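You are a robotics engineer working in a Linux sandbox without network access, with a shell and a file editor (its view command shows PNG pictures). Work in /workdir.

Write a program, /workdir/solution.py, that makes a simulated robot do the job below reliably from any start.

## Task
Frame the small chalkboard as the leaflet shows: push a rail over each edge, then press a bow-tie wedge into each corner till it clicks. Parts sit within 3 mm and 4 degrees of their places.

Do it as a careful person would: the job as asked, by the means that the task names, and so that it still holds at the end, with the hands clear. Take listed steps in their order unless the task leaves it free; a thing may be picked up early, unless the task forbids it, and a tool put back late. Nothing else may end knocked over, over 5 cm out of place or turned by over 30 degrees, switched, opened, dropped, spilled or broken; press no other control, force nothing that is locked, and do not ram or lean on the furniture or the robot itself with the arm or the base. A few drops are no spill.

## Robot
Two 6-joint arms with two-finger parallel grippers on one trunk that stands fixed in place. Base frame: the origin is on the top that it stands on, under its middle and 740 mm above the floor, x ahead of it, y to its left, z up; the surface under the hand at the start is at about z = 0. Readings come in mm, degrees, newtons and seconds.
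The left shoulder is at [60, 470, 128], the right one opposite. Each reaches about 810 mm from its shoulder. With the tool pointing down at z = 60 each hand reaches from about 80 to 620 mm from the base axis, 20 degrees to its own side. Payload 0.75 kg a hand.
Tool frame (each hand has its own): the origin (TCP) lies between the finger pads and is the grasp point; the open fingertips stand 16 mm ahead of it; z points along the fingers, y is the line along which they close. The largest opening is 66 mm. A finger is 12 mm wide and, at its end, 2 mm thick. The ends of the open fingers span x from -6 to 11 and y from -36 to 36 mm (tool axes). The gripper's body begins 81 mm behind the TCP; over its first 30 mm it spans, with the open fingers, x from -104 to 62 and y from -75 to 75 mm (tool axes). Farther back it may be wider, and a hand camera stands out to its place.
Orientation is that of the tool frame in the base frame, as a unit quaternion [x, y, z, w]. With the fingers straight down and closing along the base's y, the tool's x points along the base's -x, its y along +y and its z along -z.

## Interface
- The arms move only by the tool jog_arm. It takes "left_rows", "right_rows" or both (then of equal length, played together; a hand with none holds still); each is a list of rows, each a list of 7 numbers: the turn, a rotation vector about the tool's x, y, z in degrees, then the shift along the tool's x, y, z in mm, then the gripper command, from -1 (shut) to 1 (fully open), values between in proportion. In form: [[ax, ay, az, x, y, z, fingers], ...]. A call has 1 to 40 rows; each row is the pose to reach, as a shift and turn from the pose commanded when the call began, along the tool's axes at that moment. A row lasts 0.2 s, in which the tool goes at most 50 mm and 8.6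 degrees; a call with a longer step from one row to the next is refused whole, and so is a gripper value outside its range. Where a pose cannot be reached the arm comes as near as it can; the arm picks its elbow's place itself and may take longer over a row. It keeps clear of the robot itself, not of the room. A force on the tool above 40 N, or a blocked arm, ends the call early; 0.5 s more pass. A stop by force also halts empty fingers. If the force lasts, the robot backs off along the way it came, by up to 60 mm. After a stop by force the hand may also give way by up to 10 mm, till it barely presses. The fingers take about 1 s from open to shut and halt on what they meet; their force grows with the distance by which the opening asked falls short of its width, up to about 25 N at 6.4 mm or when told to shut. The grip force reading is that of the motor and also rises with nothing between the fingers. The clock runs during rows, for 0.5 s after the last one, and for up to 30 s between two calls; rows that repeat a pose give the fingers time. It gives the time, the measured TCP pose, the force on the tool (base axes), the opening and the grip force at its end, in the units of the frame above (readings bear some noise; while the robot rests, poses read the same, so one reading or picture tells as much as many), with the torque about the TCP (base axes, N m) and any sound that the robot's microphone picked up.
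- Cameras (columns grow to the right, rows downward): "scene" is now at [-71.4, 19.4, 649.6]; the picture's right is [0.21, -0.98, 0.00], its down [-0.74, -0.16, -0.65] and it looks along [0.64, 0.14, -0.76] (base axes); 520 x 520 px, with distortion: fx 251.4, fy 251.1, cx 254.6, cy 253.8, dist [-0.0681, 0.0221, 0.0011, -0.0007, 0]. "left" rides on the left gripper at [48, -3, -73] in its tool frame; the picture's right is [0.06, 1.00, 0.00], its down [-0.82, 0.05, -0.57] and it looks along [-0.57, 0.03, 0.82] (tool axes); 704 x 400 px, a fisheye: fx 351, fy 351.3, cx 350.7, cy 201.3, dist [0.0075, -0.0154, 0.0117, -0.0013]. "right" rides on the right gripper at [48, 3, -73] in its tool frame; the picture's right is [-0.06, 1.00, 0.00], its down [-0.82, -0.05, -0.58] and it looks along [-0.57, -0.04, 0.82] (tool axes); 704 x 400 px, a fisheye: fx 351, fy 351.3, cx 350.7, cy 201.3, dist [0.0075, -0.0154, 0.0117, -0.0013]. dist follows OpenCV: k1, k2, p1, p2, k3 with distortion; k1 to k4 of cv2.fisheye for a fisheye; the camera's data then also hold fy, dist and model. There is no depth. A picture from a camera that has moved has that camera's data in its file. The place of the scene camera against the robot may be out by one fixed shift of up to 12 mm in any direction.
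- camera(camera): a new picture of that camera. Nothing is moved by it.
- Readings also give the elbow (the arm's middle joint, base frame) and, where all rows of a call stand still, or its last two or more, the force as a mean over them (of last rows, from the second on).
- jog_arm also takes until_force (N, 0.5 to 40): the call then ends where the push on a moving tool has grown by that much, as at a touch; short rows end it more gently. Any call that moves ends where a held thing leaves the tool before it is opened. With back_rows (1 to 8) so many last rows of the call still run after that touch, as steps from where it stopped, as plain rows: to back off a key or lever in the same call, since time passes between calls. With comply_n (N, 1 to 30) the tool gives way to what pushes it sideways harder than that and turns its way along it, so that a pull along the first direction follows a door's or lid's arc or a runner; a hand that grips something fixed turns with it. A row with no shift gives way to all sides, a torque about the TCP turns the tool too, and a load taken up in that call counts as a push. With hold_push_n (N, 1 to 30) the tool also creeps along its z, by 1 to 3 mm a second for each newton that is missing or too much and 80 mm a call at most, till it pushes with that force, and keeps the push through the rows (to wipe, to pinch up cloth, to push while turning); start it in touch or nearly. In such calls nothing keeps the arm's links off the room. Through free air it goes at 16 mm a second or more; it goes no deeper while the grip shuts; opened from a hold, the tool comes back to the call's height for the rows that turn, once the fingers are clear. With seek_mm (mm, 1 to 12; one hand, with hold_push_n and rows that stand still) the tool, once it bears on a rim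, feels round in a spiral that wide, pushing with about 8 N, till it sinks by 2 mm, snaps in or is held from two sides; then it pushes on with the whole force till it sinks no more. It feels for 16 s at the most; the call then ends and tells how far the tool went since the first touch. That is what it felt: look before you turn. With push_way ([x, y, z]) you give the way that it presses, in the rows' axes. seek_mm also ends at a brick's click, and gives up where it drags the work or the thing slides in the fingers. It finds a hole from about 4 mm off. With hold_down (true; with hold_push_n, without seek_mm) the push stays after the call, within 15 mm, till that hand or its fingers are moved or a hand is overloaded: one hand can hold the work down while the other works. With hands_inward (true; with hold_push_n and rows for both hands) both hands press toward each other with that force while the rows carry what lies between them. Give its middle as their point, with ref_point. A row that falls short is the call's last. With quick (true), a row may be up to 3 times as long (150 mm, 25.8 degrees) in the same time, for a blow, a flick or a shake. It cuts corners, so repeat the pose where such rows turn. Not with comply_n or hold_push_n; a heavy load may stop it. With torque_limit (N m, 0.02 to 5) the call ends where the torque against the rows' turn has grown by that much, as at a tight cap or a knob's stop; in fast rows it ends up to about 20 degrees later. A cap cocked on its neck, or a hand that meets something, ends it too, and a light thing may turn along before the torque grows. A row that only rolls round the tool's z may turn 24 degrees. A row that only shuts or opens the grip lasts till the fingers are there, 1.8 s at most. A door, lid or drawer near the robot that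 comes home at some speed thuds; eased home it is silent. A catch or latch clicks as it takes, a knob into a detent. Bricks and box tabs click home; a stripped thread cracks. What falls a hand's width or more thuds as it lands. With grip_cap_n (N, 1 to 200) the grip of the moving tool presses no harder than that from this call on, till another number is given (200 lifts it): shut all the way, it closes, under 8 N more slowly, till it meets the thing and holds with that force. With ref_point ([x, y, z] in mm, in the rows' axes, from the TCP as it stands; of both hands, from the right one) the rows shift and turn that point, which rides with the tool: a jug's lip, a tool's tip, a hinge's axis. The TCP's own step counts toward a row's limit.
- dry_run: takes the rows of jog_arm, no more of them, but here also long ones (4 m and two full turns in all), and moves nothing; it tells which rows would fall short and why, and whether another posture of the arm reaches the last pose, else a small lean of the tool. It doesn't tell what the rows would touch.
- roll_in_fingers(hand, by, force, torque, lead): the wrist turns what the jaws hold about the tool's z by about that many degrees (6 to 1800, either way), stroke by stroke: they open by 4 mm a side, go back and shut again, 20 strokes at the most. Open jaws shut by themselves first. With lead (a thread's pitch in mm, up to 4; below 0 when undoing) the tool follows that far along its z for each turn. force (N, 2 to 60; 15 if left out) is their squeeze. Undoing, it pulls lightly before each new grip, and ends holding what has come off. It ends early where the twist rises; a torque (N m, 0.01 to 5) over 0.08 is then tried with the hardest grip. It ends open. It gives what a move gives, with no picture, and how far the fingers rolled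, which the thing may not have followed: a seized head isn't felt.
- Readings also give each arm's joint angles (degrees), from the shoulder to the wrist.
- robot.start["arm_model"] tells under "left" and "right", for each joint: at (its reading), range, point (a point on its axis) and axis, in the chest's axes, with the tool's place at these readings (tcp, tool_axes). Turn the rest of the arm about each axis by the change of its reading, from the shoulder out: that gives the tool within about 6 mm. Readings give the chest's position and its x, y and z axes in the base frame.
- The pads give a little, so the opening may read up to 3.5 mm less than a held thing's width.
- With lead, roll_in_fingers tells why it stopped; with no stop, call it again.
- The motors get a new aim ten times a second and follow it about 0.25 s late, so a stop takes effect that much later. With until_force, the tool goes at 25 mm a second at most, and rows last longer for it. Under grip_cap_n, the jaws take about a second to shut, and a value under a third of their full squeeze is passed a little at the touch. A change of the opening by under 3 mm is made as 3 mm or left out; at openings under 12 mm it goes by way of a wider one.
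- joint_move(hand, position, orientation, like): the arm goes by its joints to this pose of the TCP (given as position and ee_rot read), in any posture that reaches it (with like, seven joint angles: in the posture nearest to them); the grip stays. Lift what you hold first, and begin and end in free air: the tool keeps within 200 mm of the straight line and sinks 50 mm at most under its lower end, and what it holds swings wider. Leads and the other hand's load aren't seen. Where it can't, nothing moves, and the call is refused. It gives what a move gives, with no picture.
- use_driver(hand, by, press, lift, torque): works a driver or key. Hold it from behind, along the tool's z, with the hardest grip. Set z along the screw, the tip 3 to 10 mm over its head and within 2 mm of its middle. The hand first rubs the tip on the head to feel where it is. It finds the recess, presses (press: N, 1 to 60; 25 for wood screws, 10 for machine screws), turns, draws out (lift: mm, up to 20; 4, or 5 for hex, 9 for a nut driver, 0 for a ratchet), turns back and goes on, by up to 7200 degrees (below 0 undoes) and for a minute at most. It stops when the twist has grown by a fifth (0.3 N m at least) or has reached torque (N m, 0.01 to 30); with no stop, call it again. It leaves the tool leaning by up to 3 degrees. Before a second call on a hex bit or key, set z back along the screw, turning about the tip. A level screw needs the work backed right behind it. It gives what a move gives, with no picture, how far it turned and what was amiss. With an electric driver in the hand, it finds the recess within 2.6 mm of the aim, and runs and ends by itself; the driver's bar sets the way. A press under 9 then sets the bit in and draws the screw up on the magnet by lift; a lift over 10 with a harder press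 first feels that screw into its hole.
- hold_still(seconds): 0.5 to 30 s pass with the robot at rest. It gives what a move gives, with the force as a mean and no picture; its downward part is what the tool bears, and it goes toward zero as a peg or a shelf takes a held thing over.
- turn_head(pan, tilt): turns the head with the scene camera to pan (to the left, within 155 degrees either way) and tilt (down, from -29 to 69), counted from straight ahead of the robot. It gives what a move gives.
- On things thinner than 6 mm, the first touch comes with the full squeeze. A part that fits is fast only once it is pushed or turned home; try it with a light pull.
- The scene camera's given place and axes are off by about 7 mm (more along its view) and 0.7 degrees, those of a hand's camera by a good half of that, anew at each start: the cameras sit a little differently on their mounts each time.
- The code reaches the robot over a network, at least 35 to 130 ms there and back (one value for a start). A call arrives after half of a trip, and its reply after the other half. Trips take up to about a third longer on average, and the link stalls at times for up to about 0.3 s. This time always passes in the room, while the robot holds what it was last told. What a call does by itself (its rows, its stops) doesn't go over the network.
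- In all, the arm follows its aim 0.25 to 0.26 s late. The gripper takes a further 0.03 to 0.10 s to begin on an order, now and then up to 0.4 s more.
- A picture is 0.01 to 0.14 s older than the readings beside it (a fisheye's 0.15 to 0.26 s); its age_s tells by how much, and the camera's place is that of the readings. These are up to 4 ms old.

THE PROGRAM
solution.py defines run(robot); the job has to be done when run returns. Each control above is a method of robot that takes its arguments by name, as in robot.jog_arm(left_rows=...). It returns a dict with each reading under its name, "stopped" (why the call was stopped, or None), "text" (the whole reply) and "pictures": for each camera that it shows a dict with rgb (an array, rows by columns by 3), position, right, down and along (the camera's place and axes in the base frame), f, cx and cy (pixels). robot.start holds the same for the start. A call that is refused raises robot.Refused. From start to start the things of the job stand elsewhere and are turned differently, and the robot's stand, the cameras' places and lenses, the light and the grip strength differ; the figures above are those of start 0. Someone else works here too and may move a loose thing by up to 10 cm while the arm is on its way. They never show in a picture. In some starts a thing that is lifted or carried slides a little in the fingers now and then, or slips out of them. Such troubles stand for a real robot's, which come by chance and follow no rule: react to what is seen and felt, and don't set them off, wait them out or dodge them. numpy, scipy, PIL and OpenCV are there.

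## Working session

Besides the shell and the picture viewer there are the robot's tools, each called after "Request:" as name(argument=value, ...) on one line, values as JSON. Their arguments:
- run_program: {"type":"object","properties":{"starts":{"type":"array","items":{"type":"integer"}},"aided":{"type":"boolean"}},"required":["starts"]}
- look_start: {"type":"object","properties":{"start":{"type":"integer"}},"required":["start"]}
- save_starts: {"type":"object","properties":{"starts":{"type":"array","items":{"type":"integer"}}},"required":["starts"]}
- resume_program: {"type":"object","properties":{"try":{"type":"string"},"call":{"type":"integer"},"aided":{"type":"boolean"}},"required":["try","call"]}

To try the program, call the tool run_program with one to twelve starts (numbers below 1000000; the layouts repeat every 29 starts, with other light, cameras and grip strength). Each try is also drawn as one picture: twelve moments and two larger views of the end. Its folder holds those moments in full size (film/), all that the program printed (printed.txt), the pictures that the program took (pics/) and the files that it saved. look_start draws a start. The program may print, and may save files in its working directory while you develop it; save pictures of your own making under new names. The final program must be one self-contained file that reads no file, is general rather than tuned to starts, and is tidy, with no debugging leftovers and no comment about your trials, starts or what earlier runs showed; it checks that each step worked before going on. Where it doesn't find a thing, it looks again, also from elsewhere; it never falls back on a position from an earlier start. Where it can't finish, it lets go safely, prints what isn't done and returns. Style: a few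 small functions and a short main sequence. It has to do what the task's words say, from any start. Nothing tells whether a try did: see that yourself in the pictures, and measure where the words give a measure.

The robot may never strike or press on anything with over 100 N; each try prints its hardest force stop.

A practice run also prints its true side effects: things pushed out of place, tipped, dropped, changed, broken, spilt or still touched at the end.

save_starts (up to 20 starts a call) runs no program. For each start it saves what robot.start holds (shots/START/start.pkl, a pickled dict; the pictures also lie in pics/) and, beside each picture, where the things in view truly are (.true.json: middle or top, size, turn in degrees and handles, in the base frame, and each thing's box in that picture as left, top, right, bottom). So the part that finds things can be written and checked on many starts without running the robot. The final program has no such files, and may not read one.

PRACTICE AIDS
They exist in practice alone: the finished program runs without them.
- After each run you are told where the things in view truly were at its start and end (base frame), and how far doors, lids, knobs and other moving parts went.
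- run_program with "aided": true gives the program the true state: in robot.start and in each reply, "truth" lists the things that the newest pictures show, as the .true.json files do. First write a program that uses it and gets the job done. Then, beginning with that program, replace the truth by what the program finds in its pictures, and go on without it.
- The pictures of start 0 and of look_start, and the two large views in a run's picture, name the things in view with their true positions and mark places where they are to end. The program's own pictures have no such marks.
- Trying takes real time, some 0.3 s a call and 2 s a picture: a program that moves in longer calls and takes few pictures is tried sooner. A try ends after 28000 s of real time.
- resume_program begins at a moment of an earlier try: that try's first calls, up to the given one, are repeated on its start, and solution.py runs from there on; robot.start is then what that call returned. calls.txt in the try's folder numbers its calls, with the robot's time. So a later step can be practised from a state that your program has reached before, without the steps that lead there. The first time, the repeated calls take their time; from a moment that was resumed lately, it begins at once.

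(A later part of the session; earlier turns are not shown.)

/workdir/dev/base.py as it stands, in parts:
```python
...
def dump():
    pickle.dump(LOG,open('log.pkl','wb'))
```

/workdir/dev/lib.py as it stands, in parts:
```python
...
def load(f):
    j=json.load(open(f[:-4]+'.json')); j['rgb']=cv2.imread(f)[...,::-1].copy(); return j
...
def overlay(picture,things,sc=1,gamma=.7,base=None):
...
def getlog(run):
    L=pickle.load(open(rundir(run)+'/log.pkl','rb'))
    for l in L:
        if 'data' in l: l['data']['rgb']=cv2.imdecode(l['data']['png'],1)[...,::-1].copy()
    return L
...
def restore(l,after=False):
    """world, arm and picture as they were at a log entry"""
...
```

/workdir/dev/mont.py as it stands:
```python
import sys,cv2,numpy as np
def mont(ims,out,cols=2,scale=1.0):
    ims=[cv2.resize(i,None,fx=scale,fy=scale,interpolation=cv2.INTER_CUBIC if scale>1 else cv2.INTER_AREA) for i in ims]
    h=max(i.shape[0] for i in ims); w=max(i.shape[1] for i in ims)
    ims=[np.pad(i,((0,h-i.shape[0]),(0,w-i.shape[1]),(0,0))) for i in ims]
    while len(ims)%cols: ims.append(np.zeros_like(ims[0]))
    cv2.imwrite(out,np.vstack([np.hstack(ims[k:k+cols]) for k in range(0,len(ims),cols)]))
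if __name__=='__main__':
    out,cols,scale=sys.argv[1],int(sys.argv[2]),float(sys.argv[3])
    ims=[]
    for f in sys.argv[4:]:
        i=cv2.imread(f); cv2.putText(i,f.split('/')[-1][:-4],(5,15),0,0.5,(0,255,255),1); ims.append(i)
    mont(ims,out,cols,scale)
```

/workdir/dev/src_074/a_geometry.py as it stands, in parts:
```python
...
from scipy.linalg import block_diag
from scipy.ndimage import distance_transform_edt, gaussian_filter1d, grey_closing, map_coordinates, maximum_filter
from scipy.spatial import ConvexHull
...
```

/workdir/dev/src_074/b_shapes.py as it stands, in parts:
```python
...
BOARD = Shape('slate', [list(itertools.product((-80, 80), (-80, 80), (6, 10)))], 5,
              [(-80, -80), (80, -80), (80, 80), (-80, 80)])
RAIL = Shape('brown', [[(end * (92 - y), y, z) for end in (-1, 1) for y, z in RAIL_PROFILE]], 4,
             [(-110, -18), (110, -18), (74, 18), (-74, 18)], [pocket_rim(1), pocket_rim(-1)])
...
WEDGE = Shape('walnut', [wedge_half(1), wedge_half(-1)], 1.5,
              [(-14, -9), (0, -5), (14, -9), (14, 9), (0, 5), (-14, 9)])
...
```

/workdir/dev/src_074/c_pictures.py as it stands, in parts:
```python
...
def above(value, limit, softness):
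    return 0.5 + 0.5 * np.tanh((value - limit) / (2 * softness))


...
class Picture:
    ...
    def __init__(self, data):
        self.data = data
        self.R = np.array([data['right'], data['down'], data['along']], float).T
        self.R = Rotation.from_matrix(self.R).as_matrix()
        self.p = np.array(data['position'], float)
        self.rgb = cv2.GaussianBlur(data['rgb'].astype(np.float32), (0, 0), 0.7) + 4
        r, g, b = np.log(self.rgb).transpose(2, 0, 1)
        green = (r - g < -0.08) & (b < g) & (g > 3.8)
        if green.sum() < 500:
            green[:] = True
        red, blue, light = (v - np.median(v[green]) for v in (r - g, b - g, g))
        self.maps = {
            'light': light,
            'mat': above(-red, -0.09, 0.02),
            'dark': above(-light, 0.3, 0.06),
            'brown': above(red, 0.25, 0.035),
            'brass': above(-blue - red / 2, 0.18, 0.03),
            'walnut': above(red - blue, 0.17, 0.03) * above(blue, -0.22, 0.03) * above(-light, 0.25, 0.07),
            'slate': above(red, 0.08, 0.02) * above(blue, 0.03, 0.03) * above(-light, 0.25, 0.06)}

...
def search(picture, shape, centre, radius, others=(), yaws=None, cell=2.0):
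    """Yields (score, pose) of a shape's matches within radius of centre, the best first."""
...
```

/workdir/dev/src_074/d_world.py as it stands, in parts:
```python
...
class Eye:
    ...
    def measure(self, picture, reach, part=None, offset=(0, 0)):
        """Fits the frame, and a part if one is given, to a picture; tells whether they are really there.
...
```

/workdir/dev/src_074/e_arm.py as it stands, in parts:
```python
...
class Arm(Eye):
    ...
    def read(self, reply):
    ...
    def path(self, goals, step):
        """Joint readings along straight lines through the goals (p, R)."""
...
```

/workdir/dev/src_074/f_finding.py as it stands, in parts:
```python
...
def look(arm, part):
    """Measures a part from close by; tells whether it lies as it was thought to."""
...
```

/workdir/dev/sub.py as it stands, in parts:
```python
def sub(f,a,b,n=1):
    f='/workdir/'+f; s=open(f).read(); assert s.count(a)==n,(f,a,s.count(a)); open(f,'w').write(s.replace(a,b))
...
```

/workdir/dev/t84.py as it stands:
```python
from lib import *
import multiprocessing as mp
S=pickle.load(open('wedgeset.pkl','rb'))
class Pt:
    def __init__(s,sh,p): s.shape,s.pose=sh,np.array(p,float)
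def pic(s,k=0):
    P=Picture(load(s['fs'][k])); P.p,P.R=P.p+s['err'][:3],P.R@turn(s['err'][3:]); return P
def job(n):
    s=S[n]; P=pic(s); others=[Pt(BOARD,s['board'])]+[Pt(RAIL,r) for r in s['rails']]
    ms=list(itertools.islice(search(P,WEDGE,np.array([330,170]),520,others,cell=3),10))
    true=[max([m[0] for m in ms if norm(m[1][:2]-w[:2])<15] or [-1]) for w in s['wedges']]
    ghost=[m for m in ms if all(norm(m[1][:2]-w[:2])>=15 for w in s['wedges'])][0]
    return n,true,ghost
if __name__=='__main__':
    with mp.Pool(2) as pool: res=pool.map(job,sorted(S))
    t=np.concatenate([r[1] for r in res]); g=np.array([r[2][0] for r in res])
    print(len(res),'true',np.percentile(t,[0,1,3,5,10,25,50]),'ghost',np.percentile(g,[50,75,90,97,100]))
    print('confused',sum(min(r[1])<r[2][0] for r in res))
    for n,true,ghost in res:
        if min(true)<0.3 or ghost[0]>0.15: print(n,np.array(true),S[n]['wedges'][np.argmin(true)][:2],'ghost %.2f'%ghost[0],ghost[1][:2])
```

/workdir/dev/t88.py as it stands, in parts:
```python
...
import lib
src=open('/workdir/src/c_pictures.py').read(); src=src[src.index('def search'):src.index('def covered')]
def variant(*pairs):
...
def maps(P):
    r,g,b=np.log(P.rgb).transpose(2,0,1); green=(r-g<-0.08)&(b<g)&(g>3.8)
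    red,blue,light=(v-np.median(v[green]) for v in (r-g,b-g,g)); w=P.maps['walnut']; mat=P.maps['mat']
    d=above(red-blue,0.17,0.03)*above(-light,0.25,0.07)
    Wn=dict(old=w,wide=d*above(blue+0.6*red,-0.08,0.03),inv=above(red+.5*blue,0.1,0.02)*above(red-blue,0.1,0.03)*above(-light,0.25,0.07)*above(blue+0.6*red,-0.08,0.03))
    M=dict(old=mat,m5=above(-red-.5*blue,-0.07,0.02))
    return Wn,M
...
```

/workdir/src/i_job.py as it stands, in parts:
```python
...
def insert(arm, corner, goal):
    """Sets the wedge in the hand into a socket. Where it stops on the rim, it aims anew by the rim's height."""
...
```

View /workdir/dev/m1.png

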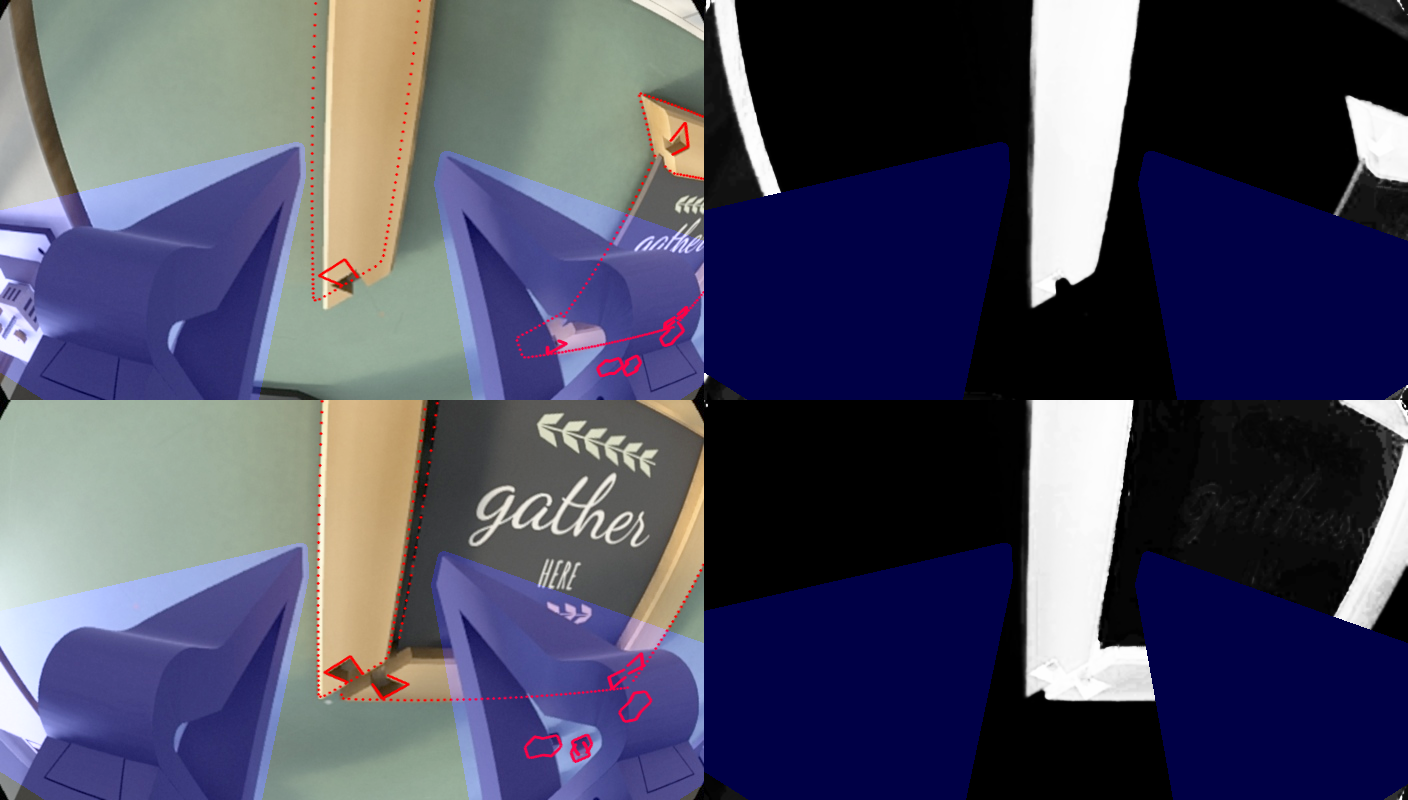

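```bash
cd /workdir/dev; python - <<'EOF'
from lib import *
def chroma(P):
    r,g,b=np.log(P.rgb).transpose(2,0,1); green=(r-g<-0.08)&(b<g)&(g>3.8)
    return [v-np.median(v[green]) for v in (r-g,b-g,g)]
for l in getlog('75/124'):
    if l['call']==354:
        W,A,P=restore(l,False); red,blue,light=chroma(P)
        for y in (60,200):
            s=np.s_[y,314:334:1]
            print(P.rgb[s].astype(int).T); print(red[s]); print(blue[s]); print(light[s])
        for name,s in (('lettering',np.s_[20:140,470:660]),('mat glare',np.s_[100:200,0:60])):
            m=light[s]>np.percentile(light[s],97); print(name,P.rgb[s][m].mean(0),red[s][m].mean(),blue[s][m].mean(),light[s][m].mean())
EOF
```

```text
[[110 108 107 104 103 114 157 215 245 254 253 240 219 199 194 195 197 198 198 198]
 [120 118 117 114 111 120 162 216 241 244 237 217 188 165 156 156 156 157 158 159]
 [ 96  94  93  90  86  92 128 175 194 193 185 165 136 111 101 100 102 102 102 103]]
[0.06 0.05 0.05 0.06 0.07 0.09 0.11 0.14 0.16 0.18 0.21 0.24 0.29 0.33 0.36 0.37 0.37 0.37 0.37 0.36]
[-0.11 -0.11 -0.11 -0.12 -0.14 -0.15 -0.12 -0.09 -0.1  -0.12 -0.13 -0.16 -0.21 -0.28 -0.32 -0.33 -0.31 -0.31 -0.32 -0.32]
[-0.24 -0.26 -0.27 -0.29 -0.32 -0.24  0.06  0.34  0.45  0.47  0.44  0.35  0.21  0.07  0.02  0.02  0.02  0.02  0.03  0.04]
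[[114 115 131 172 219 245 253 249 234 216 205 202 203 204 205 205 205 205 204 204]
 [120 118 130 167 210 234 242 235 213 189 174 169 167 168 168 169 169 170 170 170]
 [ 96  93 102 135 175 197 203 194 169 142 125 118 116 116 116 117 117 118 118 118]]
[0.1  0.12 0.15 0.17 0.19 0.19 0.19 0.2  0.24 0.28 0.31 0.33 0.33 0.34 0.34 0.34 0.34 0.33 0.32 0.32]
[-0.1  -0.12 -0.13 -0.09 -0.07 -0.06 -0.06 -0.08 -0.11 -0.17 -0.21 -0.24 -0.25 -0.25 -0.25 -0.25 -0.25 -0.25 -0.25 -0.25]
[-0.24 -0.26 -0.16  0.09  0.32  0.42  0.46  0.43  0.33  0.21  0.13  0.1   0.09  0.09  0.09  0.1   0.1   0.1   0.11  0.11]
lettering [232.71 228.99 217.46] 0.15870878 0.06393637 0.39948946
mat glare [208.63 228.8  226.72] 0.05026474 0.10644688 0.3987748
```

```bash
cd /workdir/dev; cat > t95.py <<'EOF'
from lib import *
import lib, multiprocessing as mp
def chroma(P):
    r,g,b=np.log(P.rgb).transpose(2,0,1); green=(r-g<-0.08)&(b<g)&(g>3.8)
    if green.sum()<500: green[:]=True
    return [v-np.median(v[green]) for v in (r-g,b-g,g)]
first=[]
_f=lib.fit
def f(*a):
    r=_f(*a); first.append(r); return r
lib.fit=f
def job(d):
    out=[]
    L=[l for l in pickle.load(open(d+'log.pkl','rb')) if l['tag'] in('look','steer') and 'parts1' in l and l['parts1'][0][0]=='R']
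    for l in L[::3]:
        l['data']['rgb']=cv2.imdecode(l['data']['png'],1)[...,::-1].copy(); res=[]
        for v in range(3):
            W,A,P=restore(l); part=[p for p in W.parts if p.slot==l['parts1'][0][1]]
            if not part: break
            red,blue,light=chroma(P); old=P.maps['brown']
            if v==1: P.maps['brown']=np.maximum(old,above(red-blue,0.18,0.02)*above(light,0.12,0.06))
            if v==2: P.maps['brown']=np.maximum(old,above(red-blue,0.16,0.02)*above(light,0.2,0.05))
            first.clear(); ok=A.measure(P,10,part[0]); res.append((ok,first[0][3][0],first[0][3][1],*part[0].pose))
        else: out.append((d[-13:],l['call'],np.array(res,float)))
    return out
if __name__=='__main__':
    with mp.Pool(2) as pool: R=sum(pool.map(job,sorted(glob.glob('/workdir/runs/07[125]*/')+glob.glob('/workdir/runs/068*/'))),[])
    pickle.dump(R,open('glare.pkl','wb'))
    A=np.array([r[2] for r in R]); print(len(A),'ok',A[:,:,0].sum(0))
    g=A[:,:,0].any(1)
    for v in range(3): print(np.percentile(A[g,v,1],[0,1,3,5,10,25,50]),np.percentile(A[g,v,2],[0,1,3,5,10,25,50]))
    for r in R:
        a=r[2]
        if (a[1:,1]<a[0,1]-.1).any() or (a[1:,0]<a[0,0]).any(): print('worse',r[0],r[1],a[:,:3].tolist())
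    print('better',sorted({r[0] for r in R if r[2][1,1]>r[2][0,1]+.15}))
EOF
timeout 570 python t95.py 2>&1 | tail -30 | cut -c1-400
```

```text
729 ok [718. 717. 717.]
[0.35 0.54 0.62 0.65 0.76 0.86 0.93] [0.64 0.67 0.75 0.81 0.88 0.93 0.97]
[0.37 0.59 0.64 0.7  0.77 0.87 0.94] [0.03 0.69 0.77 0.83 0.88 0.93 0.97]
[0.37 0.59 0.64 0.69 0.77 0.87 0.94] [0.03 0.69 0.78 0.83 0.88 0.93 0.97]
worse 075_start124/ 340 [[1.0, 0.5753424657534246, 0.6440677966101694], [0.0, 0.7101449275362319, 0.03389830508474576], [0.0, 0.7101449275362319, 0.03389830508474576]]
better ['/071_start71/', '/071_start99/', '072_start103/', '075_start124/']
```

```bash
cd /workdir; python - <<'EOF'
import sys; sys.path.insert(0,'dev'); from sub import *
sub('src/c_pictures.py',"""        self.maps = {
""","""        glare_on_wood = above(red - blue, 0.18, 0.02) * above(light, 0.12, 0.06)
        self.maps = {
""")
sub('src/c_pictures.py',"'brown': above(red, 0.25, 0.035),","'brown': np.maximum(above(red, 0.25, 0.035), glare_on_wood),")
EOF
cd dev; cat > t96.py <<'EOF'
from t84 import *
def job(n):
    s=S[n]; P=pic(s); out=[]
    r,g,b=np.log(P.rgb).transpose(2,0,1); green=(r-g<-0.08)&(b<g)&(g>3.8); red=r-g-np.median((r-g)[green])
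    for m in above(red,.25,.035),P.maps['brown']:
        P.maps['brown']=m
        ms=list(itertools.islice(search(P,RAIL,np.array([330,170]),520,[Pt(BOARD,s['board'])],cell=3),6))
        out.append([ms[3][0],ms[4][0]])
    return out
if __name__=='__main__':
    with mp.Pool(2) as pool: A=np.array(pool.map(job,sorted(S)[::2]))
    for v in 0,1: print('4th',np.percentile(A[:,v,0],[0,5,50]),'5th',np.percentile(A[:,v,1],[50,95,100]))
    for l in getlog('75/124'):
        if l['call']>=340 and l['tag']=='look' and l['parts1'][0][0]=='R':
            W,A,P=restore(l); part=[p for p in W.parts if p.slot==l['parts1'][0][1]][0]
            A.picture=lambda:P; part.missed=False
            try: print(l['call'],look(A,part),part.pose,end='; ')
            except Trouble as t: print(l['call'],t,end='; ')
EOF
timeout 570 python t96.py;  awk '$1>=622' ../runs/075_start124/trace.txt | grep -E 'steer|measure (True|False) .* R\[|!! fit' | cut -c1-200 | head -24
```

```text
4th [0.54 0.6  0.78] 5th [0.41 0.43 0.44]
4th [0.44 0.58 0.77] 5th [0.42 0.44 0.44]
340 False [431.29 383.65 180.37]; 354 True [ 356.7   232.07 -179.76]; 402 True [ 133.13  147.73 -135.21]; 415 True [ 355.84  231.37 -179.82]; 483 True [ 136.34  147.86 -135.1 ]; 496 True [ 355.53  230.12 -179.99]; 544 True [ 134.73  147.55 -135.31]; 558 True [355.9  229.88 179.81]; 605 True [ 133.56  147.29 -134.86]; 618 True [ 355.23  229.29 -180.04]; 622 True [ 355.1   229.37 -180.14]; 629 True [ 355.15  229.28 -180.11]; 638 True [355.14 229.95 179.78]; 643 True [354.96 230.16 179.76]; 661 True [357.21 214.82 179.96]; 668 False [356.38 214.99 179.91]; 685 True [ 357.2   213.51 -179.77]; 692 False [356.64 213.39 180.25]; 701 True [ 356.9   212.58 -180.25]; 708 False [356.28 212.48 179.72]; 717 True [357.45 211.84 179.67]; 722 True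 [356.74 211.83 179.65]; 622        measure False [0.7  0.17 0.98]  R[ 355.89  229.25 -180.09] jit 0.11 0.08 [-4.18 -0.26  0.03] [ 0.67  1.95 -0.69] [ 3.66 -1.6   0.3 ] [  1.2  -15.05   0.05]
622        measure False [0.71 0.18 0.98]  R[ 355.88  227.72 -180.09] jit 0.11 0.08 [-4.18 -0.26  0.03] [ 0.67  1.95 -0.69] [ 3.66 -1.6   0.3 ] [  1.2  -13.51   0.05]
622        measure False [0.67 0.55 0.38] ends 0.38 0.2 R[ 333.39  227.75 -180.09] jit 0.14 0.08 [-4.18 -0.26  0.03] [ 0.67  1.95 -0.69] [ 3.66 -1.6   0.3 ] [ 23.69 -13.49   0.05]
622        measure False [0.63 0.58 0.09] ends 0.31 1.7 R[ 343.39  227.74 -180.09] jit 0.15 0.07 [-4.18 -0.26  0.03] [ 0.67  1.95 -0.69] [ 3.66 -1.6   0.3 ] [ 13.69 -13.5    0.05]
622        measure False [0.6  0.54 0.03] ends 0.03 0.1 R[ 323.39  227.77 -180.09] jit 0.14 0.07 [-4.18 -0.26  0.03] [ 0.67  1.95 -0.69] [ 3.66 -1.6   0.3 ] [ 33.69 -13.48   0.05]
622      !! steer Trouble('a part is not where it was')
622    !! fit_rail Trouble('a part is not where it was')
625    steer  R[ 355.89  229.25 -180.09] 0 
629        measure True [0.78 0.42 0.98] ends 0.83 0.0 R[ 355.85  229.16 -180.13] jit 0.14 0.05 [-4.26 -0.18  0.11] [ 0.62  1.61 -0.63] [ 3.68 -1.59  0.28] [  1.21 -15.04  -0.02]
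634      measure False [0.72 0.2  0.98]  R[355.85 229.16 179.87] jit 0.15 0.04 [-4.26 -0.18  0.11] [ 0.62  1.61 -0.63] [ 3.68 -1.59  0.28] [  1.21 -15.04  -0.02]
638        measure True [0.78 0.37 0.98] ends 0.83 0.0 R[355.52 229.94 179.74] jit 0.08 0.02 [-4.36 -0.23  0.19] [ 0.55  1.58 -0.53] [ 3.71 -1.58  0.24] [  1.47 -15.91  -0.18]
638    !! fit_rail Trouble('a rail did not go over its edge')
639    steer  R[355.52 229.94 179.74] 0 
643        measure True [0.8  0.43 0.98] ends 0.83 0.0 R[355.55 230.04 179.83] jit 0.15 0.03 [-4.32 -0.15  0.21] [ 0.57  1.37 -0.47] [ 3.66 -1.59  0.24] [  1.42 -15.98  -0.1 ]
648      measure True [0.75 0.37 0.98] ends 0.85 0.0 R[355.62 230.79 179.79] jit 0.11 0.02 [-4.6   0.16  0.3 ] [ 0.86  1.72 -0.39] [ 4.16 -1.74  0.32] [  1.34 -17.09  -0.05]
653      measure True [0.82 0.46 1.  ] ends 1.00 0.0 R[ 357.84  216.51 -179.85] jit 0.23 0.06 [-4.35  0.03  0.52] [ 0.85  1.71 -0.39] [ 4.2  -1.74  0.31] [-0.94 -2.89  0.29]
657      measure False [0.77 0.26 1.  ]  R[358.14 214.64 179.8 ] jit 0.23 0.06 [-4.35  0.03  0.52] [ 0.85  1.71 -0.39] [ 4.2  -1.74  0.31] [-1.25 -1.02 -0.05]
661        measure False [0.7  0.18 1.  ]  R[358.14 214.64 179.8 ] jit 0.21 0.08 [-4.35  0.03  0.52] [ 0.85  1.71 -0.39] [ 4.2  -1.74  0.31] [-1.25 -1.02 -0.05]
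661        measure False [0.71 0.18 1.  ]  R[358.14 213.07 179.8 ] jit 0.18 0.08 [-4.35  0.03  0.52] [ 0.85  1.71 -0.39] [ 4.2  -1.74  0.31] [-1.25  0.56 -0.05]
661        measure False [0.56 0.52 0.  ] ends 0.00 0.0 R[335.64 213.14 179.8 ] jit 0.15 0.06 [-4.35  0.03  0.52] [ 0.85  1.71 -0.39] [ 4.2  -1.74  0.31] [21.24  0.54 -0.05]
661        measure False [0.64 0.56 0.25] ends 0.98 4.1 R[345.64 213.11 179.8 ] jit 0.17 0.07 [-4.35  0.03  0.52] [ 0.85  1.71 -0.39] [ 4.2  -1.74  0.31] [11.24  0.54 -0.05]
661        measure False [0.41 0.51 0.02] ends 0.00 0.1 R[325.65 213.18 179.8 ] jit 0.14 0.06 [-4.35  0.03  0.52] [ 0.85  1.71 -0.39] [ 4.2  -1.74  0.31] [31.24  0.53 -0.05]
661      !! steer Trouble('a part is not where it was')
661    !! fit_rail Trouble('a part is not where it was')
```

```bash
cd /workdir/dev; cat > t97.py <<'EOF'
from t96 import *
import mont
if __name__=='__main__':
    N=sorted(S)
    with mp.Pool(2) as pool: A=np.array(pool.map(job,N))
    k=np.argsort(A[:,1,0]-A[:,0,0])[:3]; print([(N[i],A[i,:,0]) for i in k]); print('lowest',[(N[i],A[i,:,0]) for i in np.argsort(A[:,0,0])[:4]]); print('ghosts',A[:,:,1].max(0))
    ims=[]
    for i in k[:2]:
        P=pic(S[N[i]]); ims+=[overlay(P,[],1)[80:380],overlay(P,[],1,base='brown')[80:380]]
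    mont.mont(ims,'m1.png',2)
EOF
timeout 570 python t97.py
```

```text
[(71, array([0.8, 0.6])), (46, array([0.59, 0.44])), (24, array([0.78, 0.69]))]
lowest [(80, array([0.54, 0.47])), (37, array([0.58, 0.58])), (46, array([0.59, 0.44])), (65, array([0.61, 0.6 ]))]
ghosts [0.44 0.45]
```

View /workdir/dev/m1.png

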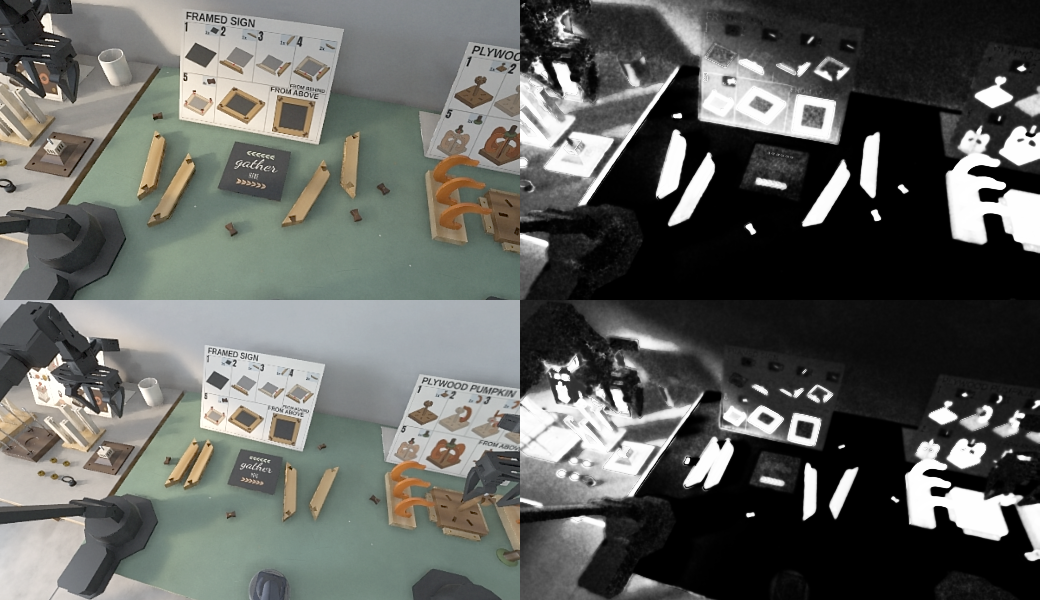

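```bash
cd /workdir; python - <<'EOF'
import sys; sys.path.insert(0,'dev'); from sub import *
sub('src/c_pictures.py',"glare_on_wood = above(red - blue, 0.18, 0.02) * above(light, 0.12, 0.06)","glint_on_wood = above(red - blue, 0.16, 0.02) * above(white_tophat(light, 15), 0.2, 0.03)")
sub('src/c_pictures.py',"glare_on_wood),","glint_on_wood),")
sub('src/a_geometry.py',"from scipy.ndimage import distance_transform_edt, gaussian_filter1d, grey_closing, map_coordinates, maximum_filter",
"from scipy.ndimage import (distance_transform_edt, gaussian_filter1d, grey_closing, map_coordinates, maximum_filter,\n                           white_tophat)")
EOF
cd dev; timeout 280 python t97.py; timeout 280 python t96.py | tail -1 | cut -c1-700
```

```text
[(36, array([0.64, 0.54])), (80, array([0.54, 0.44])), (60, array([0.79, 0.71]))]
lowest [(80, array([0.54, 0.44])), (37, array([0.58, 0.59])), (46, array([0.59, 0.52])), (65, array([0.61, 0.56]))]
ghosts [0.44 0.47]
340 False [431.4  384.11 180.38]; 354 True [ 356.71  232.07 -179.76]; 402 True [ 133.13  147.73 -135.22]; 415 True [ 355.84  231.38 -179.83]; 483 True [ 136.34  147.86 -135.1 ]; 496 True [ 355.53  230.13 -179.99]; 544 True [ 134.73  147.55 -135.31]; 558 True [355.92 229.89 179.82]; 605 True [ 133.56  147.29 -134.86]; 618 True [ 355.23  229.29 -180.04]; 622 True [ 355.11  229.37 -180.14]; 629 True [ 355.17  229.29 -180.12]; 638 True [355.14 229.95 179.78]; 643 True [354.96 230.17 179.77]; 661 True [357.21 214.82 179.96]; 668 False [356.38 214.99 179.91]; 685 True [ 357.21  213.51 -179.76]; 692 False [356.66 213.39 180.26]; 701 True [ 356.9   212.58 -180.25]; 708 False [356.28 212.48 179.72]; 
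```

```bash
cd /workdir/dev; python - <<'EOF'
s=open('t95.py').read()
s=s.replace("for v in range(3):\n            W","for v in range(2):\n            W").replace("for v in range(3): print","for v in range(2): print")
i=s.index("            if v==1:"); j=s.index("            first.clear()")
s=s[:i]+"            if v==0: P.maps['brown']=np.where(np.isnan(old),np.nan,above(red,.25,.035)).astype(np.float32)\n"+s[j:]
open('t95.py','w').write(s)
EOF
timeout 570 python t95.py 2>&1 | tail -12 | cut -c1-300
```

```text
729 ok [718. 718.]
[0.35 0.54 0.62 0.65 0.76 0.86 0.93] [0.64 0.67 0.75 0.81 0.88 0.93 0.97]
[0.37 0.59 0.65 0.69 0.77 0.87 0.93] [0.63 0.69 0.78 0.83 0.88 0.93 0.97]
better ['/071_start71/', '/071_start99/', '075_start124/']
```

```bash
cd /workdir; cat src/c_pictures.py; grep -n "0.55\|0.35" src/*.py
```

```text
# ---------------------------------------------------------------- pictures

def above(value, limit, softness):
    return 0.5 + 0.5 * np.tanh((value - limit) / (2 * softness))


def sample(image, uv):
    uv = uv.astype(np.float32)
    return cv2.remap(image, uv[..., 0], uv[..., 1], cv2.INTER_LINEAR, borderValue=np.nan)


class Picture:
    """A picture with its lens and a map (0 to 1) for each material."""

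    def __init__(self, data):
        self.data = data
        self.R = np.array([data['right'], data['down'], data['along']], float).T
        self.R = Rotation.from_matrix(self.R).as_matrix()
        self.p = np.array(data['position'], float)
        self.rgb = cv2.GaussianBlur(data['rgb'].astype(np.float32), (0, 0), 0.7) + 4
        r, g, b = np.log(self.rgb).transpose(2, 0, 1)
        green = (r - g < -0.08) & (b < g) & (g > 3.8)
        if green.sum() < 500:
            green[:] = True
        red, blue, light = (v - np.median(v[green]) for v in (r - g, b - g, g))
        glint_on_wood = above(red - blue, 0.16, 0.02) * above(white_tophat(light, 15), 0.2, 0.03)
        self.maps = {
            'light': light,
            'mat': above(-red, -0.09, 0.02),
            'dark': above(-light, 0.3, 0.06),
            'brown': np.maximum(above(red, 0.25, 0.035), glint_on_wood),
            'brass': above(-blue - red / 2, 0.18, 0.03),
            'walnut': above(red - blue, 0.17, 0.03) * above(blue, -0.22, 0.03) * above(-light, 0.25, 0.07),
            'slate': above(red, 0.08, 0.02) * above(blue, 0.03, 0.03) * above(-light, 0.25, 0.06)}

    def pixels(self, X):
        """Pixels of points given in the camera's frame."""
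        d, k = self.data, self.data['dist']
        x, y, z = np.moveaxis(X, -1, 0)
        if d['model'] == 'fisheye':
            r = np.hypot(x, y) + 1e-9
            t = np.arctan2(r, z)
            gain = t * np.polyval([*k[::-1], 1], t * t) / r
            u, v = x * gain, y * gain
        else:
            x, y = x / np.maximum(z, 1), y / np.maximum(z, 1)
            r2 = x * x + y * y
            gain = np.polyval([k[4], k[1], k[0], 1], r2)
            u = x * gain + 2 * k[2] * x * y + k[3] * (r2 + 2 * x * x)
            v = y * gain + 2 * k[3] * x * y + k[2] * (r2 + 2 * y * y)
        return np.stack([u * d['f'] + d['cx'], v * d['fy'] + d['cy']], -1)

    def hide(self, points, margin):
        """Marks the hull of points (camera's frame) as not seen."""
        hull = cv2.convexHull(np.int32(np.round(self.pixels(points))))
        for image in self.maps.values():
            cv2.fillConvexPoly(image, hull, np.nan)
            cv2.polylines(image, [hull], True, np.nan, 2 * margin)

    def from_above(self, material, grid, z):
        """A material's map over a grid of places at height z; NaN where it is not seen."""
        points = np.dstack([grid, np.full(grid.shape[:2], z)])
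        return sample(self.maps[material], self.pixels((points - self.p) @ self.R))

    def edges(self, shape, R, t, others, reach):
        """Finds the contour of a shape at (R, t), among others, within reach pixels.

        Gives the points found, their pixels and normals, and the points that could have been seen."""
        X = shape.points @ R.T + t
        i = shape.outline(-R.T @ t) & (~shape.is_rim | (reach <= 6))
        for other, M, origin in others:
            # An edge does not show in front of a thing of its own colour either.
            depth = np.where(shape.is_rim | (other is not shape), 1, 3)[:, None]
            i &= ~other.hides((X * depth - origin) @ M, -origin @ M)
        i = np.flatnonzero(i)
        if not len(i):
            return i, np.zeros((0, 2)), np.zeros((0, 2)), i
        X = X[i]
        uv = self.pixels(X)
        normal = (self.pixels(X + 0.1 * shape.along[i] @ R.T) - uv)[:, ::-1] * [1, -1]
        outward = self.pixels(X + 0.1 * (shape.face + shape.next_face)[i] @ R.T) - uv
        normal *= (np.sign((normal * outward).sum(1)) / (norm(normal) + 1e-9))[:, None]
        s = np.arange(-reach - 3, reach + 3.1, 0.5)
        lines = uv[:, None] + normal[:, None] * s[:, None]
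        profile = np.where(shape.is_rim[i, None], 2 * sample(self.maps['light'], lines),
                           sample(self.maps[shape.material], lines))
        drop = -7.5 * gaussian_filter1d(profile, 2.5, order=1, mode='nearest', truncate=2.4)
        in_view = i[np.isfinite(drop[:, len(s) // 2])]
        colours = np.nan_to_num(sample(self.rgb, lines))
        slope = norm(gaussian_filter1d(colours, 1.2, axis=1, order=1, mode='nearest'))
        # A wedge's faces take on the colour of what is near, so right at its contour any contrast counts.
        drop = np.nan_to_num(np.maximum(drop, slope / 13) if shape is WEDGE and reach <= 6 else drop)
        rows, columns = np.arange(len(uv)), np.arange(len(s))
        k = np.argmax(drop * np.exp(-0.5 * (s / reach)**2) * (abs(s) <= reach), 1)
        peak = np.argmax(slope * (abs(columns - k[:, None]) <= 3), 1).clip(1, len(s) - 2)
        a, b, c = (slope[rows, peak + step] for step in (-1, 0, 1))
        found = (drop[rows, k] > 0.3) & (b >= a) & (b >= c)
        offset = s[peak] + 0.25 * (a - c) / np.minimum(a - 2 * b + c, -1e-6)
        return i[found], (uv + normal * offset[:, None])[found], normal[found], in_view


def fit(picture, placed, x0, cov, reach, count=1, hint=0.0):
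    """Refines the estimate (x0, cov), from x0 + hint on, till the first count things placed(x) match the picture.

    A thing is (shape, R, t). Gives the new estimate, the share of their contours that fits, and for
    the first thing that share among its lengthwise edges and among its other ones."""
    x, x0, prior = np.append(x0 + hint, 0.0), np.append(x0, 0.0), np.linalg.inv(block_diag(cov, 0.25))
    for reach in [r for r in (36, 24, 16, 10, 6, 4, 3, 2) if r <= reach]:
        things = placed(x[:-1])
        edges = [picture.edges(*things[k], things[:k] + things[k + 1:], reach) for k in range(count)]

        def misses(x):
            return [((picture.pixels(shape.points[i] @ R.T + t) - uv) * normal).sum(1) + x[-1]
                    for (shape, R, t), (i, uv, normal, _) in zip(placed(x[:-1]), edges)]

        miss = np.concatenate(misses(x))
        J = np.array([np.concatenate(misses(x + step)) - miss for step in 0.01 * np.eye(len(x))]).T / 0.01
        scale, start = max(0.5, reach / 6), x
        for _ in range(8):
            weighted = J.T / (1 + ((miss + J @ (x - start)) / scale)**2) / max(1.25, scale)**2
            information = prior + weighted @ J
            x = start + np.linalg.solve(information, prior @ (x0 - start) - weighted @ miss)
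    fitting, in_view = [e[0][abs(miss) < 1.2] for miss, e in zip(misses(x), edges)], [e[3] for e in edges]
    lengthwise = abs(things[0][0].along[:, 0]) > 0.9
    share = sum(map(len, fitting)) / max(sum(map(len, in_view)), 20)
    shares = [kind[fitting[0]].sum() / max(kind[in_view[0]].sum(), 8) for kind in (lengthwise, ~lengthwise)]
    return x[:-1], np.linalg.inv(information)[:-1, :-1], share, shares


def ends_seen(picture, rail, *others):
    """Whether the ends of a rail (shape, R, t) match the picture when they may shift a little on their own."""
    _, R, t = rail
    x, _, share, _ = fit(picture, lambda x: [(ENDS, R, t + R[:, :2] @ x), *others], np.zeros(2), 2 * np.eye(2), 6)
    return share > 0.5 and norm(x) < 3


def grid_around(centre, radius, cell):
    steps = np.arange(-(radius // cell), radius // cell + 1) * cell
    return np.stack(np.meshgrid(centre[0] + steps, centre[1] + steps), -1)


def stencil(shape, yaw, cell, grow=0.0):
    """Top view of a shape, grown by some mm, as a small map."""
    half = int((norm(np.array(shape.footprint)).max() + 14) / cell)
    image = np.zeros((8 * half + 4, 8 * half + 4), np.float32)
    corners = np.int32((np.array(shape.footprint) @ rz(yaw)[:2, :2].T * 4 / cell + 4 * half + 1.5) * 16)
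    cv2.fillPoly(image, [corners], 1, shift=4)
    if grow:
        cv2.polylines(image, [corners], True, 1, int(8 * grow / cell), shift=4)
    return cv2.resize(image, None, fx=0.25, fy=0.25, interpolation=cv2.INTER_AREA)


def search(picture, shape, centre, radius, others=(), yaws=None, cell=2.0):
    """Yields (score, pose) of a shape's matches within radius of centre, the best first."""
    heights, period, step, gap = {BOARD: ([10], 90, 3, 0), RAIL: ([1, 11, 20], 360, 3, 0),
                                  WEDGE: ([7], 180, 12, 5)}[shape]
    grid = grid_around(centre, radius + norm(np.array(shape.footprint)).max() + 14, cell)
    solid = np.min([picture.from_above(shape.material, grid, z) for z in heights], 0)
    bare = picture.from_above('mat', grid, heights[0]) if shape is WEDGE else 1 - solid
    solid, bare = np.nan_to_num(solid - 0.5), np.nan_to_num(bare - 0.5)
    if shape is BOARD:
        solid = grey_closing(solid, 9)  # wipes out the lettering
    best, best_yaw = np.full(solid.shape, -1.0), np.zeros(solid.shape)
    for yaw in np.arange(*(yaws or (0, period)), step):
        inside = stencil(shape, yaw, cell)
        ring = stencil(shape, yaw, cell, gap + 9) - stencil(shape, yaw, cell, gap)
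        score = cv2.filter2D(solid, -1, inside / inside.sum()) + cv2.filter2D(bare, -1, ring / ring.sum())
        best_yaw[score > best] = yaw
        best = np.maximum(best, score)
    best[(norm(grid - centre[:2]) > radius) | (grid[..., 0] < 50)] = -1
    for part in others:
        best[covered(grid, part.shape, part.pose, 16 if part.shape is shape else 6)] = -1
    while True:
        at = np.unravel_index(best.argmax(), best.shape)
        pose = np.append(grid[at], best_yaw[at])
        yield best[at], pose
        best[covered(grid, shape, pose, 16)] = -1


def covered(points, shape, pose, margin):
    """Which of the points (x, y) lie within a margin of the box round a shape."""
    local = (points[..., :2] - pose[:2]) @ rz(pose[2])[:2, :2]
    return (abs(local) <= np.max(np.abs(shape.footprint), 0) + margin).all(-1)


src/f_finding.py:83:    if score > 0.55 and misfit(world.board, pose) > (20 if railed else 11):
src/f_finding.py:101:        for shape, least in (RAIL, 0.55), (WEDGE, 0.35):
src/f_finding.py:121:        if norm(relative(rail.pose, world.home(edge, STANDOFF / 2)) * [0.35, 1, 1.6]) < STANDOFF:
src/i_job.py:112:    arm.line_up(point, target, 0.35)
```

```bash
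cd /workdir; sed -n 1,140p src/f_finding.py; cat dev/t97.py; cat build.sh
```

```text
# ---------------------------------------------------------------- finding the parts

def tool_axes(yaw, lean):
    """Fingers down and leaning away from the camera's side, which faces the direction yaw."""
    return rz(yaw) @ ry(-lean) @ DOWN


def view(arm, target, yaw, lean, distance):
    """A picture of a point from some distance, or None if the arm cannot get there."""
    R = tool_axes(yaw, lean)
    p = target - R @ (distance * ry(-22) @ UP + arm.mount[0])
    if arm.effort(p, R) < 10 and arm.can_reach(p, R):
        arm.travel(p, R)
        return arm.picture()


def facing(arm, point):
    return bearing(point - arm.base)


def calibrate(arm):
    """Finds the arm's errors from its fingertips and from several views of the board."""
    world, good = arm.world, 0
    arm.open_to(66)
    if not arm.find_fingers([world.robot.start['pictures'][arm.name], arm.picture().data]):
        raise Trouble(f'the {arm.name} camera does not show the fingers')
    if arm is world.left:
        views = [(0, 0, 270), (-50, 0, 230), (-110, 0, 230), (-160, 0, 240), (-60, 15, 230), (50, -10, 230)]
    else:
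        ahead = facing(arm, world.board.pose)
        views = [(ahead + side, lean, distance) for side, lean, distance in [
            (0, 30, 380), (-28, 35, 430), (-28, 25, 330), (0, 10, 300), (28, 25, 330), (28, 35, 430)]]
    for yaw, lean, distance in views:
        picture = view(arm, on_mat(world.board.pose, 10), yaw, lean, distance)
        if picture:
            _, pose = next(search(picture, BOARD, world.board.pose, 80, cell=3))
            good += arm.measure(picture, 24, offset=(pose - world.board.pose)[:2])
    if good < 2:
        raise Trouble(f'the {arm.name} camera does not find the board')
    arm.calibrated = True


def use(arm):
    """Gets an arm ready for work, with the other one out of its way."""
    (arm.world.right if arm is arm.world.left else arm.world.left).park()
    if not arm.calibrated:
        calibrate(arm)
    return arm


def find_board(world):
    world.right.park()
    world.left.park()
    for pan, tilt in HEAD_VIEWS:
        picture = world.head.picture(pan, tilt)
        score, pose = next(search(picture, BOARD, np.array([330, 150]), 400, cell=3))
        if score > 0.6:
            world.board = Part(world, BOARD, [*pose[:2], wrap(pose[2], 90)])
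            world.head.measure(picture, 4)
            world.room = Room(picture, [world.board])
            use(world.left)
            return
    raise Trouble('the board was not found')


def pictures_of_mat(world):
    """Pictures from the head and then, for as long as more are asked for, from the hands."""
    for pan, tilt in HEAD_VIEWS:
        yield world.head.picture(pan, tilt)
    for arm, x, y in [(world.left, 350, 100), (world.left, 450, 400), (world.left, 250, 350), (world.left, 320, 600),
                      (world.left, 170, 100), (world.right, 250, -180), (world.right, 470, -170)]:
        target = np.array([x, y, 0.0])
        yield view(use(arm), target, facing(arm, target), 0, 300)


def follow_board(world, picture):
    """Notices if the board has been moved; its rails then count as loose."""
    before = world.board.pose
    score, pose = next(search(picture, BOARD, before, 130, cell=3))
    pose[2] = before[2] + wrap(pose[2] - before[2], 90)
    # A rail hides an edge, which makes the board seem to lie farther from it.
    railed = any(part.shape is RAIL and norm((part.pose - before)[:2]) < 115 for part in world.parts)
    if score > 0.55 and misfit(world.board, pose) > (20 if railed else 11):
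        for part in [*world.wedges.values(), world.board]:
            part.put(shifted(pose, *relative(part.pose, before)), 6)
        world.rails = {}
        world.head.measure(picture, 4)
        raise Trouble('the board has been moved')


def survey(world):
    """Finds all the loose parts anew. A rail that lies at an edge of the board counts as that edge's."""
    world.right.park()
    world.left.park()
    pictures = filter(None, pictures_of_mat(world))
    overview = next(pictures)
    follow_board(world, overview)
    earlier = world.loose()
    world.parts = [part for part in world.parts if part not in earlier]
    for picture in itertools.chain([overview], pictures):
        for shape, least in (RAIL, 0.55), (WEDGE, 0.35):
            missing = 4 - sum(part.shape is shape for part in world.parts)
            matches = search(picture, shape, np.array([330, 170]), 520, world.parts + world.phantoms, cell=3)
            for _, pose in itertools.islice(itertools.takewhile(lambda m: m[0] > least, matches), missing):
                same = [part for part in earlier if part.shape is shape and norm((part.pose - pose)[:2]) < 8]
                if same:
                    world.parts.append(same[0])
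                else:
                    Part(world, shape, pose)
        if picture is overview:
            world.room = Room(picture, world.parts)
        if len(world.parts) == 9:
            break
    else:
        # What is not to be seen on the mat may lie on another part, or right beside it.
        shape = WEDGE if sum(part.shape is RAIL for part in world.parts) == 4 else RAIL
        world.phantoms, world.stray = [], Part(world, shape, random.choice(world.parts + earlier).pose)
        world.stray.missed = True
        raise Trouble('not all parts were found')
    for edge, rail in itertools.product(EDGES, world.loose(RAIL)):
        if norm(relative(rail.pose, world.home(edge, STANDOFF / 2)) * [0.35, 1, 1.6]) < STANDOFF:
            world.rails.setdefault(edge, rail)


def stud_seen(picture, R, t):
    """Whether the top of a wedge with these axes and this middle bears the brass stud."""
    spot = t + 7 * R[:, 2] + grid_around((0, 0), 4.5, 0.5) @ picture.R.T[:2]
    return (sample(picture.maps['brass'], picture.pixels((spot - picture.p) @ picture.R)) > 0.5).any()


def look(arm, part):
    """Measures a part from close by; tells whether it lies as it was thought to."""
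    def upright():
        return arm.measure(picture, 10, part) and (
            part.shape is RAIL or stud_seen(picture, np.eye(3), on_mat(part.pose, part.z) + WEDGE.middle))

    world, picture, before = arm.world, arm.picture(), part.pose
    if not upright():
        spin = 12 if part.shape is RAIL else 90
        score, pose = next(search(picture, part.shape, before, 24, world.others(part),
from t96 import *
import mont
if __name__=='__main__':
    N=sorted(S)
    with mp.Pool(2) as pool: A=np.array(pool.map(job,N))
    k=np.argsort(A[:,1,0]-A[:,0,0])[:3]; print([(N[i],A[i,:,0]) for i in k]); print('lowest',[(N[i],A[i,:,0]) for i in np.argsort(A[:,0,0])[:4]]); print('ghosts',A[:,:,1].max(0))
    ims=[]
    for i in k[:2]:
        P=pic(S[N[i]]); ims+=[overlay(P,[],1)[80:380],overlay(P,[],1,base='brown')[80:380]]
    mont.mont(ims,'m1.png',2)
#!/bin/bash
cd /workdir; cat src/[a-y]_*.py "$@" > solution.py; python -m py_compile solution.py && wc -l solution.py
python dev/lint.py
```

```bash
cd /workdir; python - <<'E'
import sys
sys.path.insert(0,'dev')
from sub import *
sub('src/c_pictures.py',"""        glint_on_wood = above(red - blue, 0.16, 0.02) * above(white_tophat(light, 15), 0.2, 0.03)
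""","""        close_up = data['model'] == 'fisheye'
        glint_on_wood = close_up * above(red - blue, 0.16, 0.02) * above(white_tophat(light, 15), 0.2, 0.03)
""")
sub('src/f_finding.py',"(RAIL, 0.55), (WEDGE, 0.35)","(RAIL, 0.5), (WEDGE, 0.35)")
E
./build.sh dev/hooks.py; cat dev/t96.py; cat dev/tr.sh
```

```text
1801 solution.py
undefined LAST in measure
undefined ENDFIT in measure
undefined LAST in ms
undefined LAST in lm
undefined SNAP in unsnap
from t84 import *
def job(n):
    s=S[n]; P=pic(s); out=[]
    r,g,b=np.log(P.rgb).transpose(2,0,1); green=(r-g<-0.08)&(b<g)&(g>3.8); red=r-g-np.median((r-g)[green])
    for m in above(red,.25,.035),P.maps['brown']:
        P.maps['brown']=m
        ms=list(itertools.islice(search(P,RAIL,np.array([330,170]),520,[Pt(BOARD,s['board'])],cell=3),6))
        out.append([ms[3][0],ms[4][0]])
    return out
if __name__=='__main__':
    with mp.Pool(2) as pool: A=np.array(pool.map(job,sorted(S)[::2]))
    for v in 0,1: print('4th',np.percentile(A[:,v,0],[0,5,50]),'5th',np.percentile(A[:,v,1],[50,95,100]))
    for l in getlog('75/124'):
        if l['call']>=340 and l['tag']=='look' and l['parts1'][0][0]=='R':
            W,A,P=restore(l); part=[p for p in W.parts if p.slot==l['parts1'][0][1]][0]
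            A.picture=lambda:P; part.missed=False
            try: print(l['call'],look(A,part),part.pose,end='; ')
            except Trouble as t: print(l['call'],t,end='; ')
for d in runs/$1*/; do echo "$(basename $d): $(grep -E '^ *[0-9]+ {2,4}!! (fit_|recover|find)' $d/trace.txt | sed -E "s/^ *([0-9]+) +!! ([a-z_]+) [A-Za-z]+\('?([^']*)'?\)/\1 \3;/" | cut -c1-60 | tr '\n' ' ') | sinks $(grep -A40 ' sink left' $d/trace.txt | grep -E '^ *[0-9]+ +-> -?[0-9]' | awk '{printf "%.1f ",$3}')"; done
```

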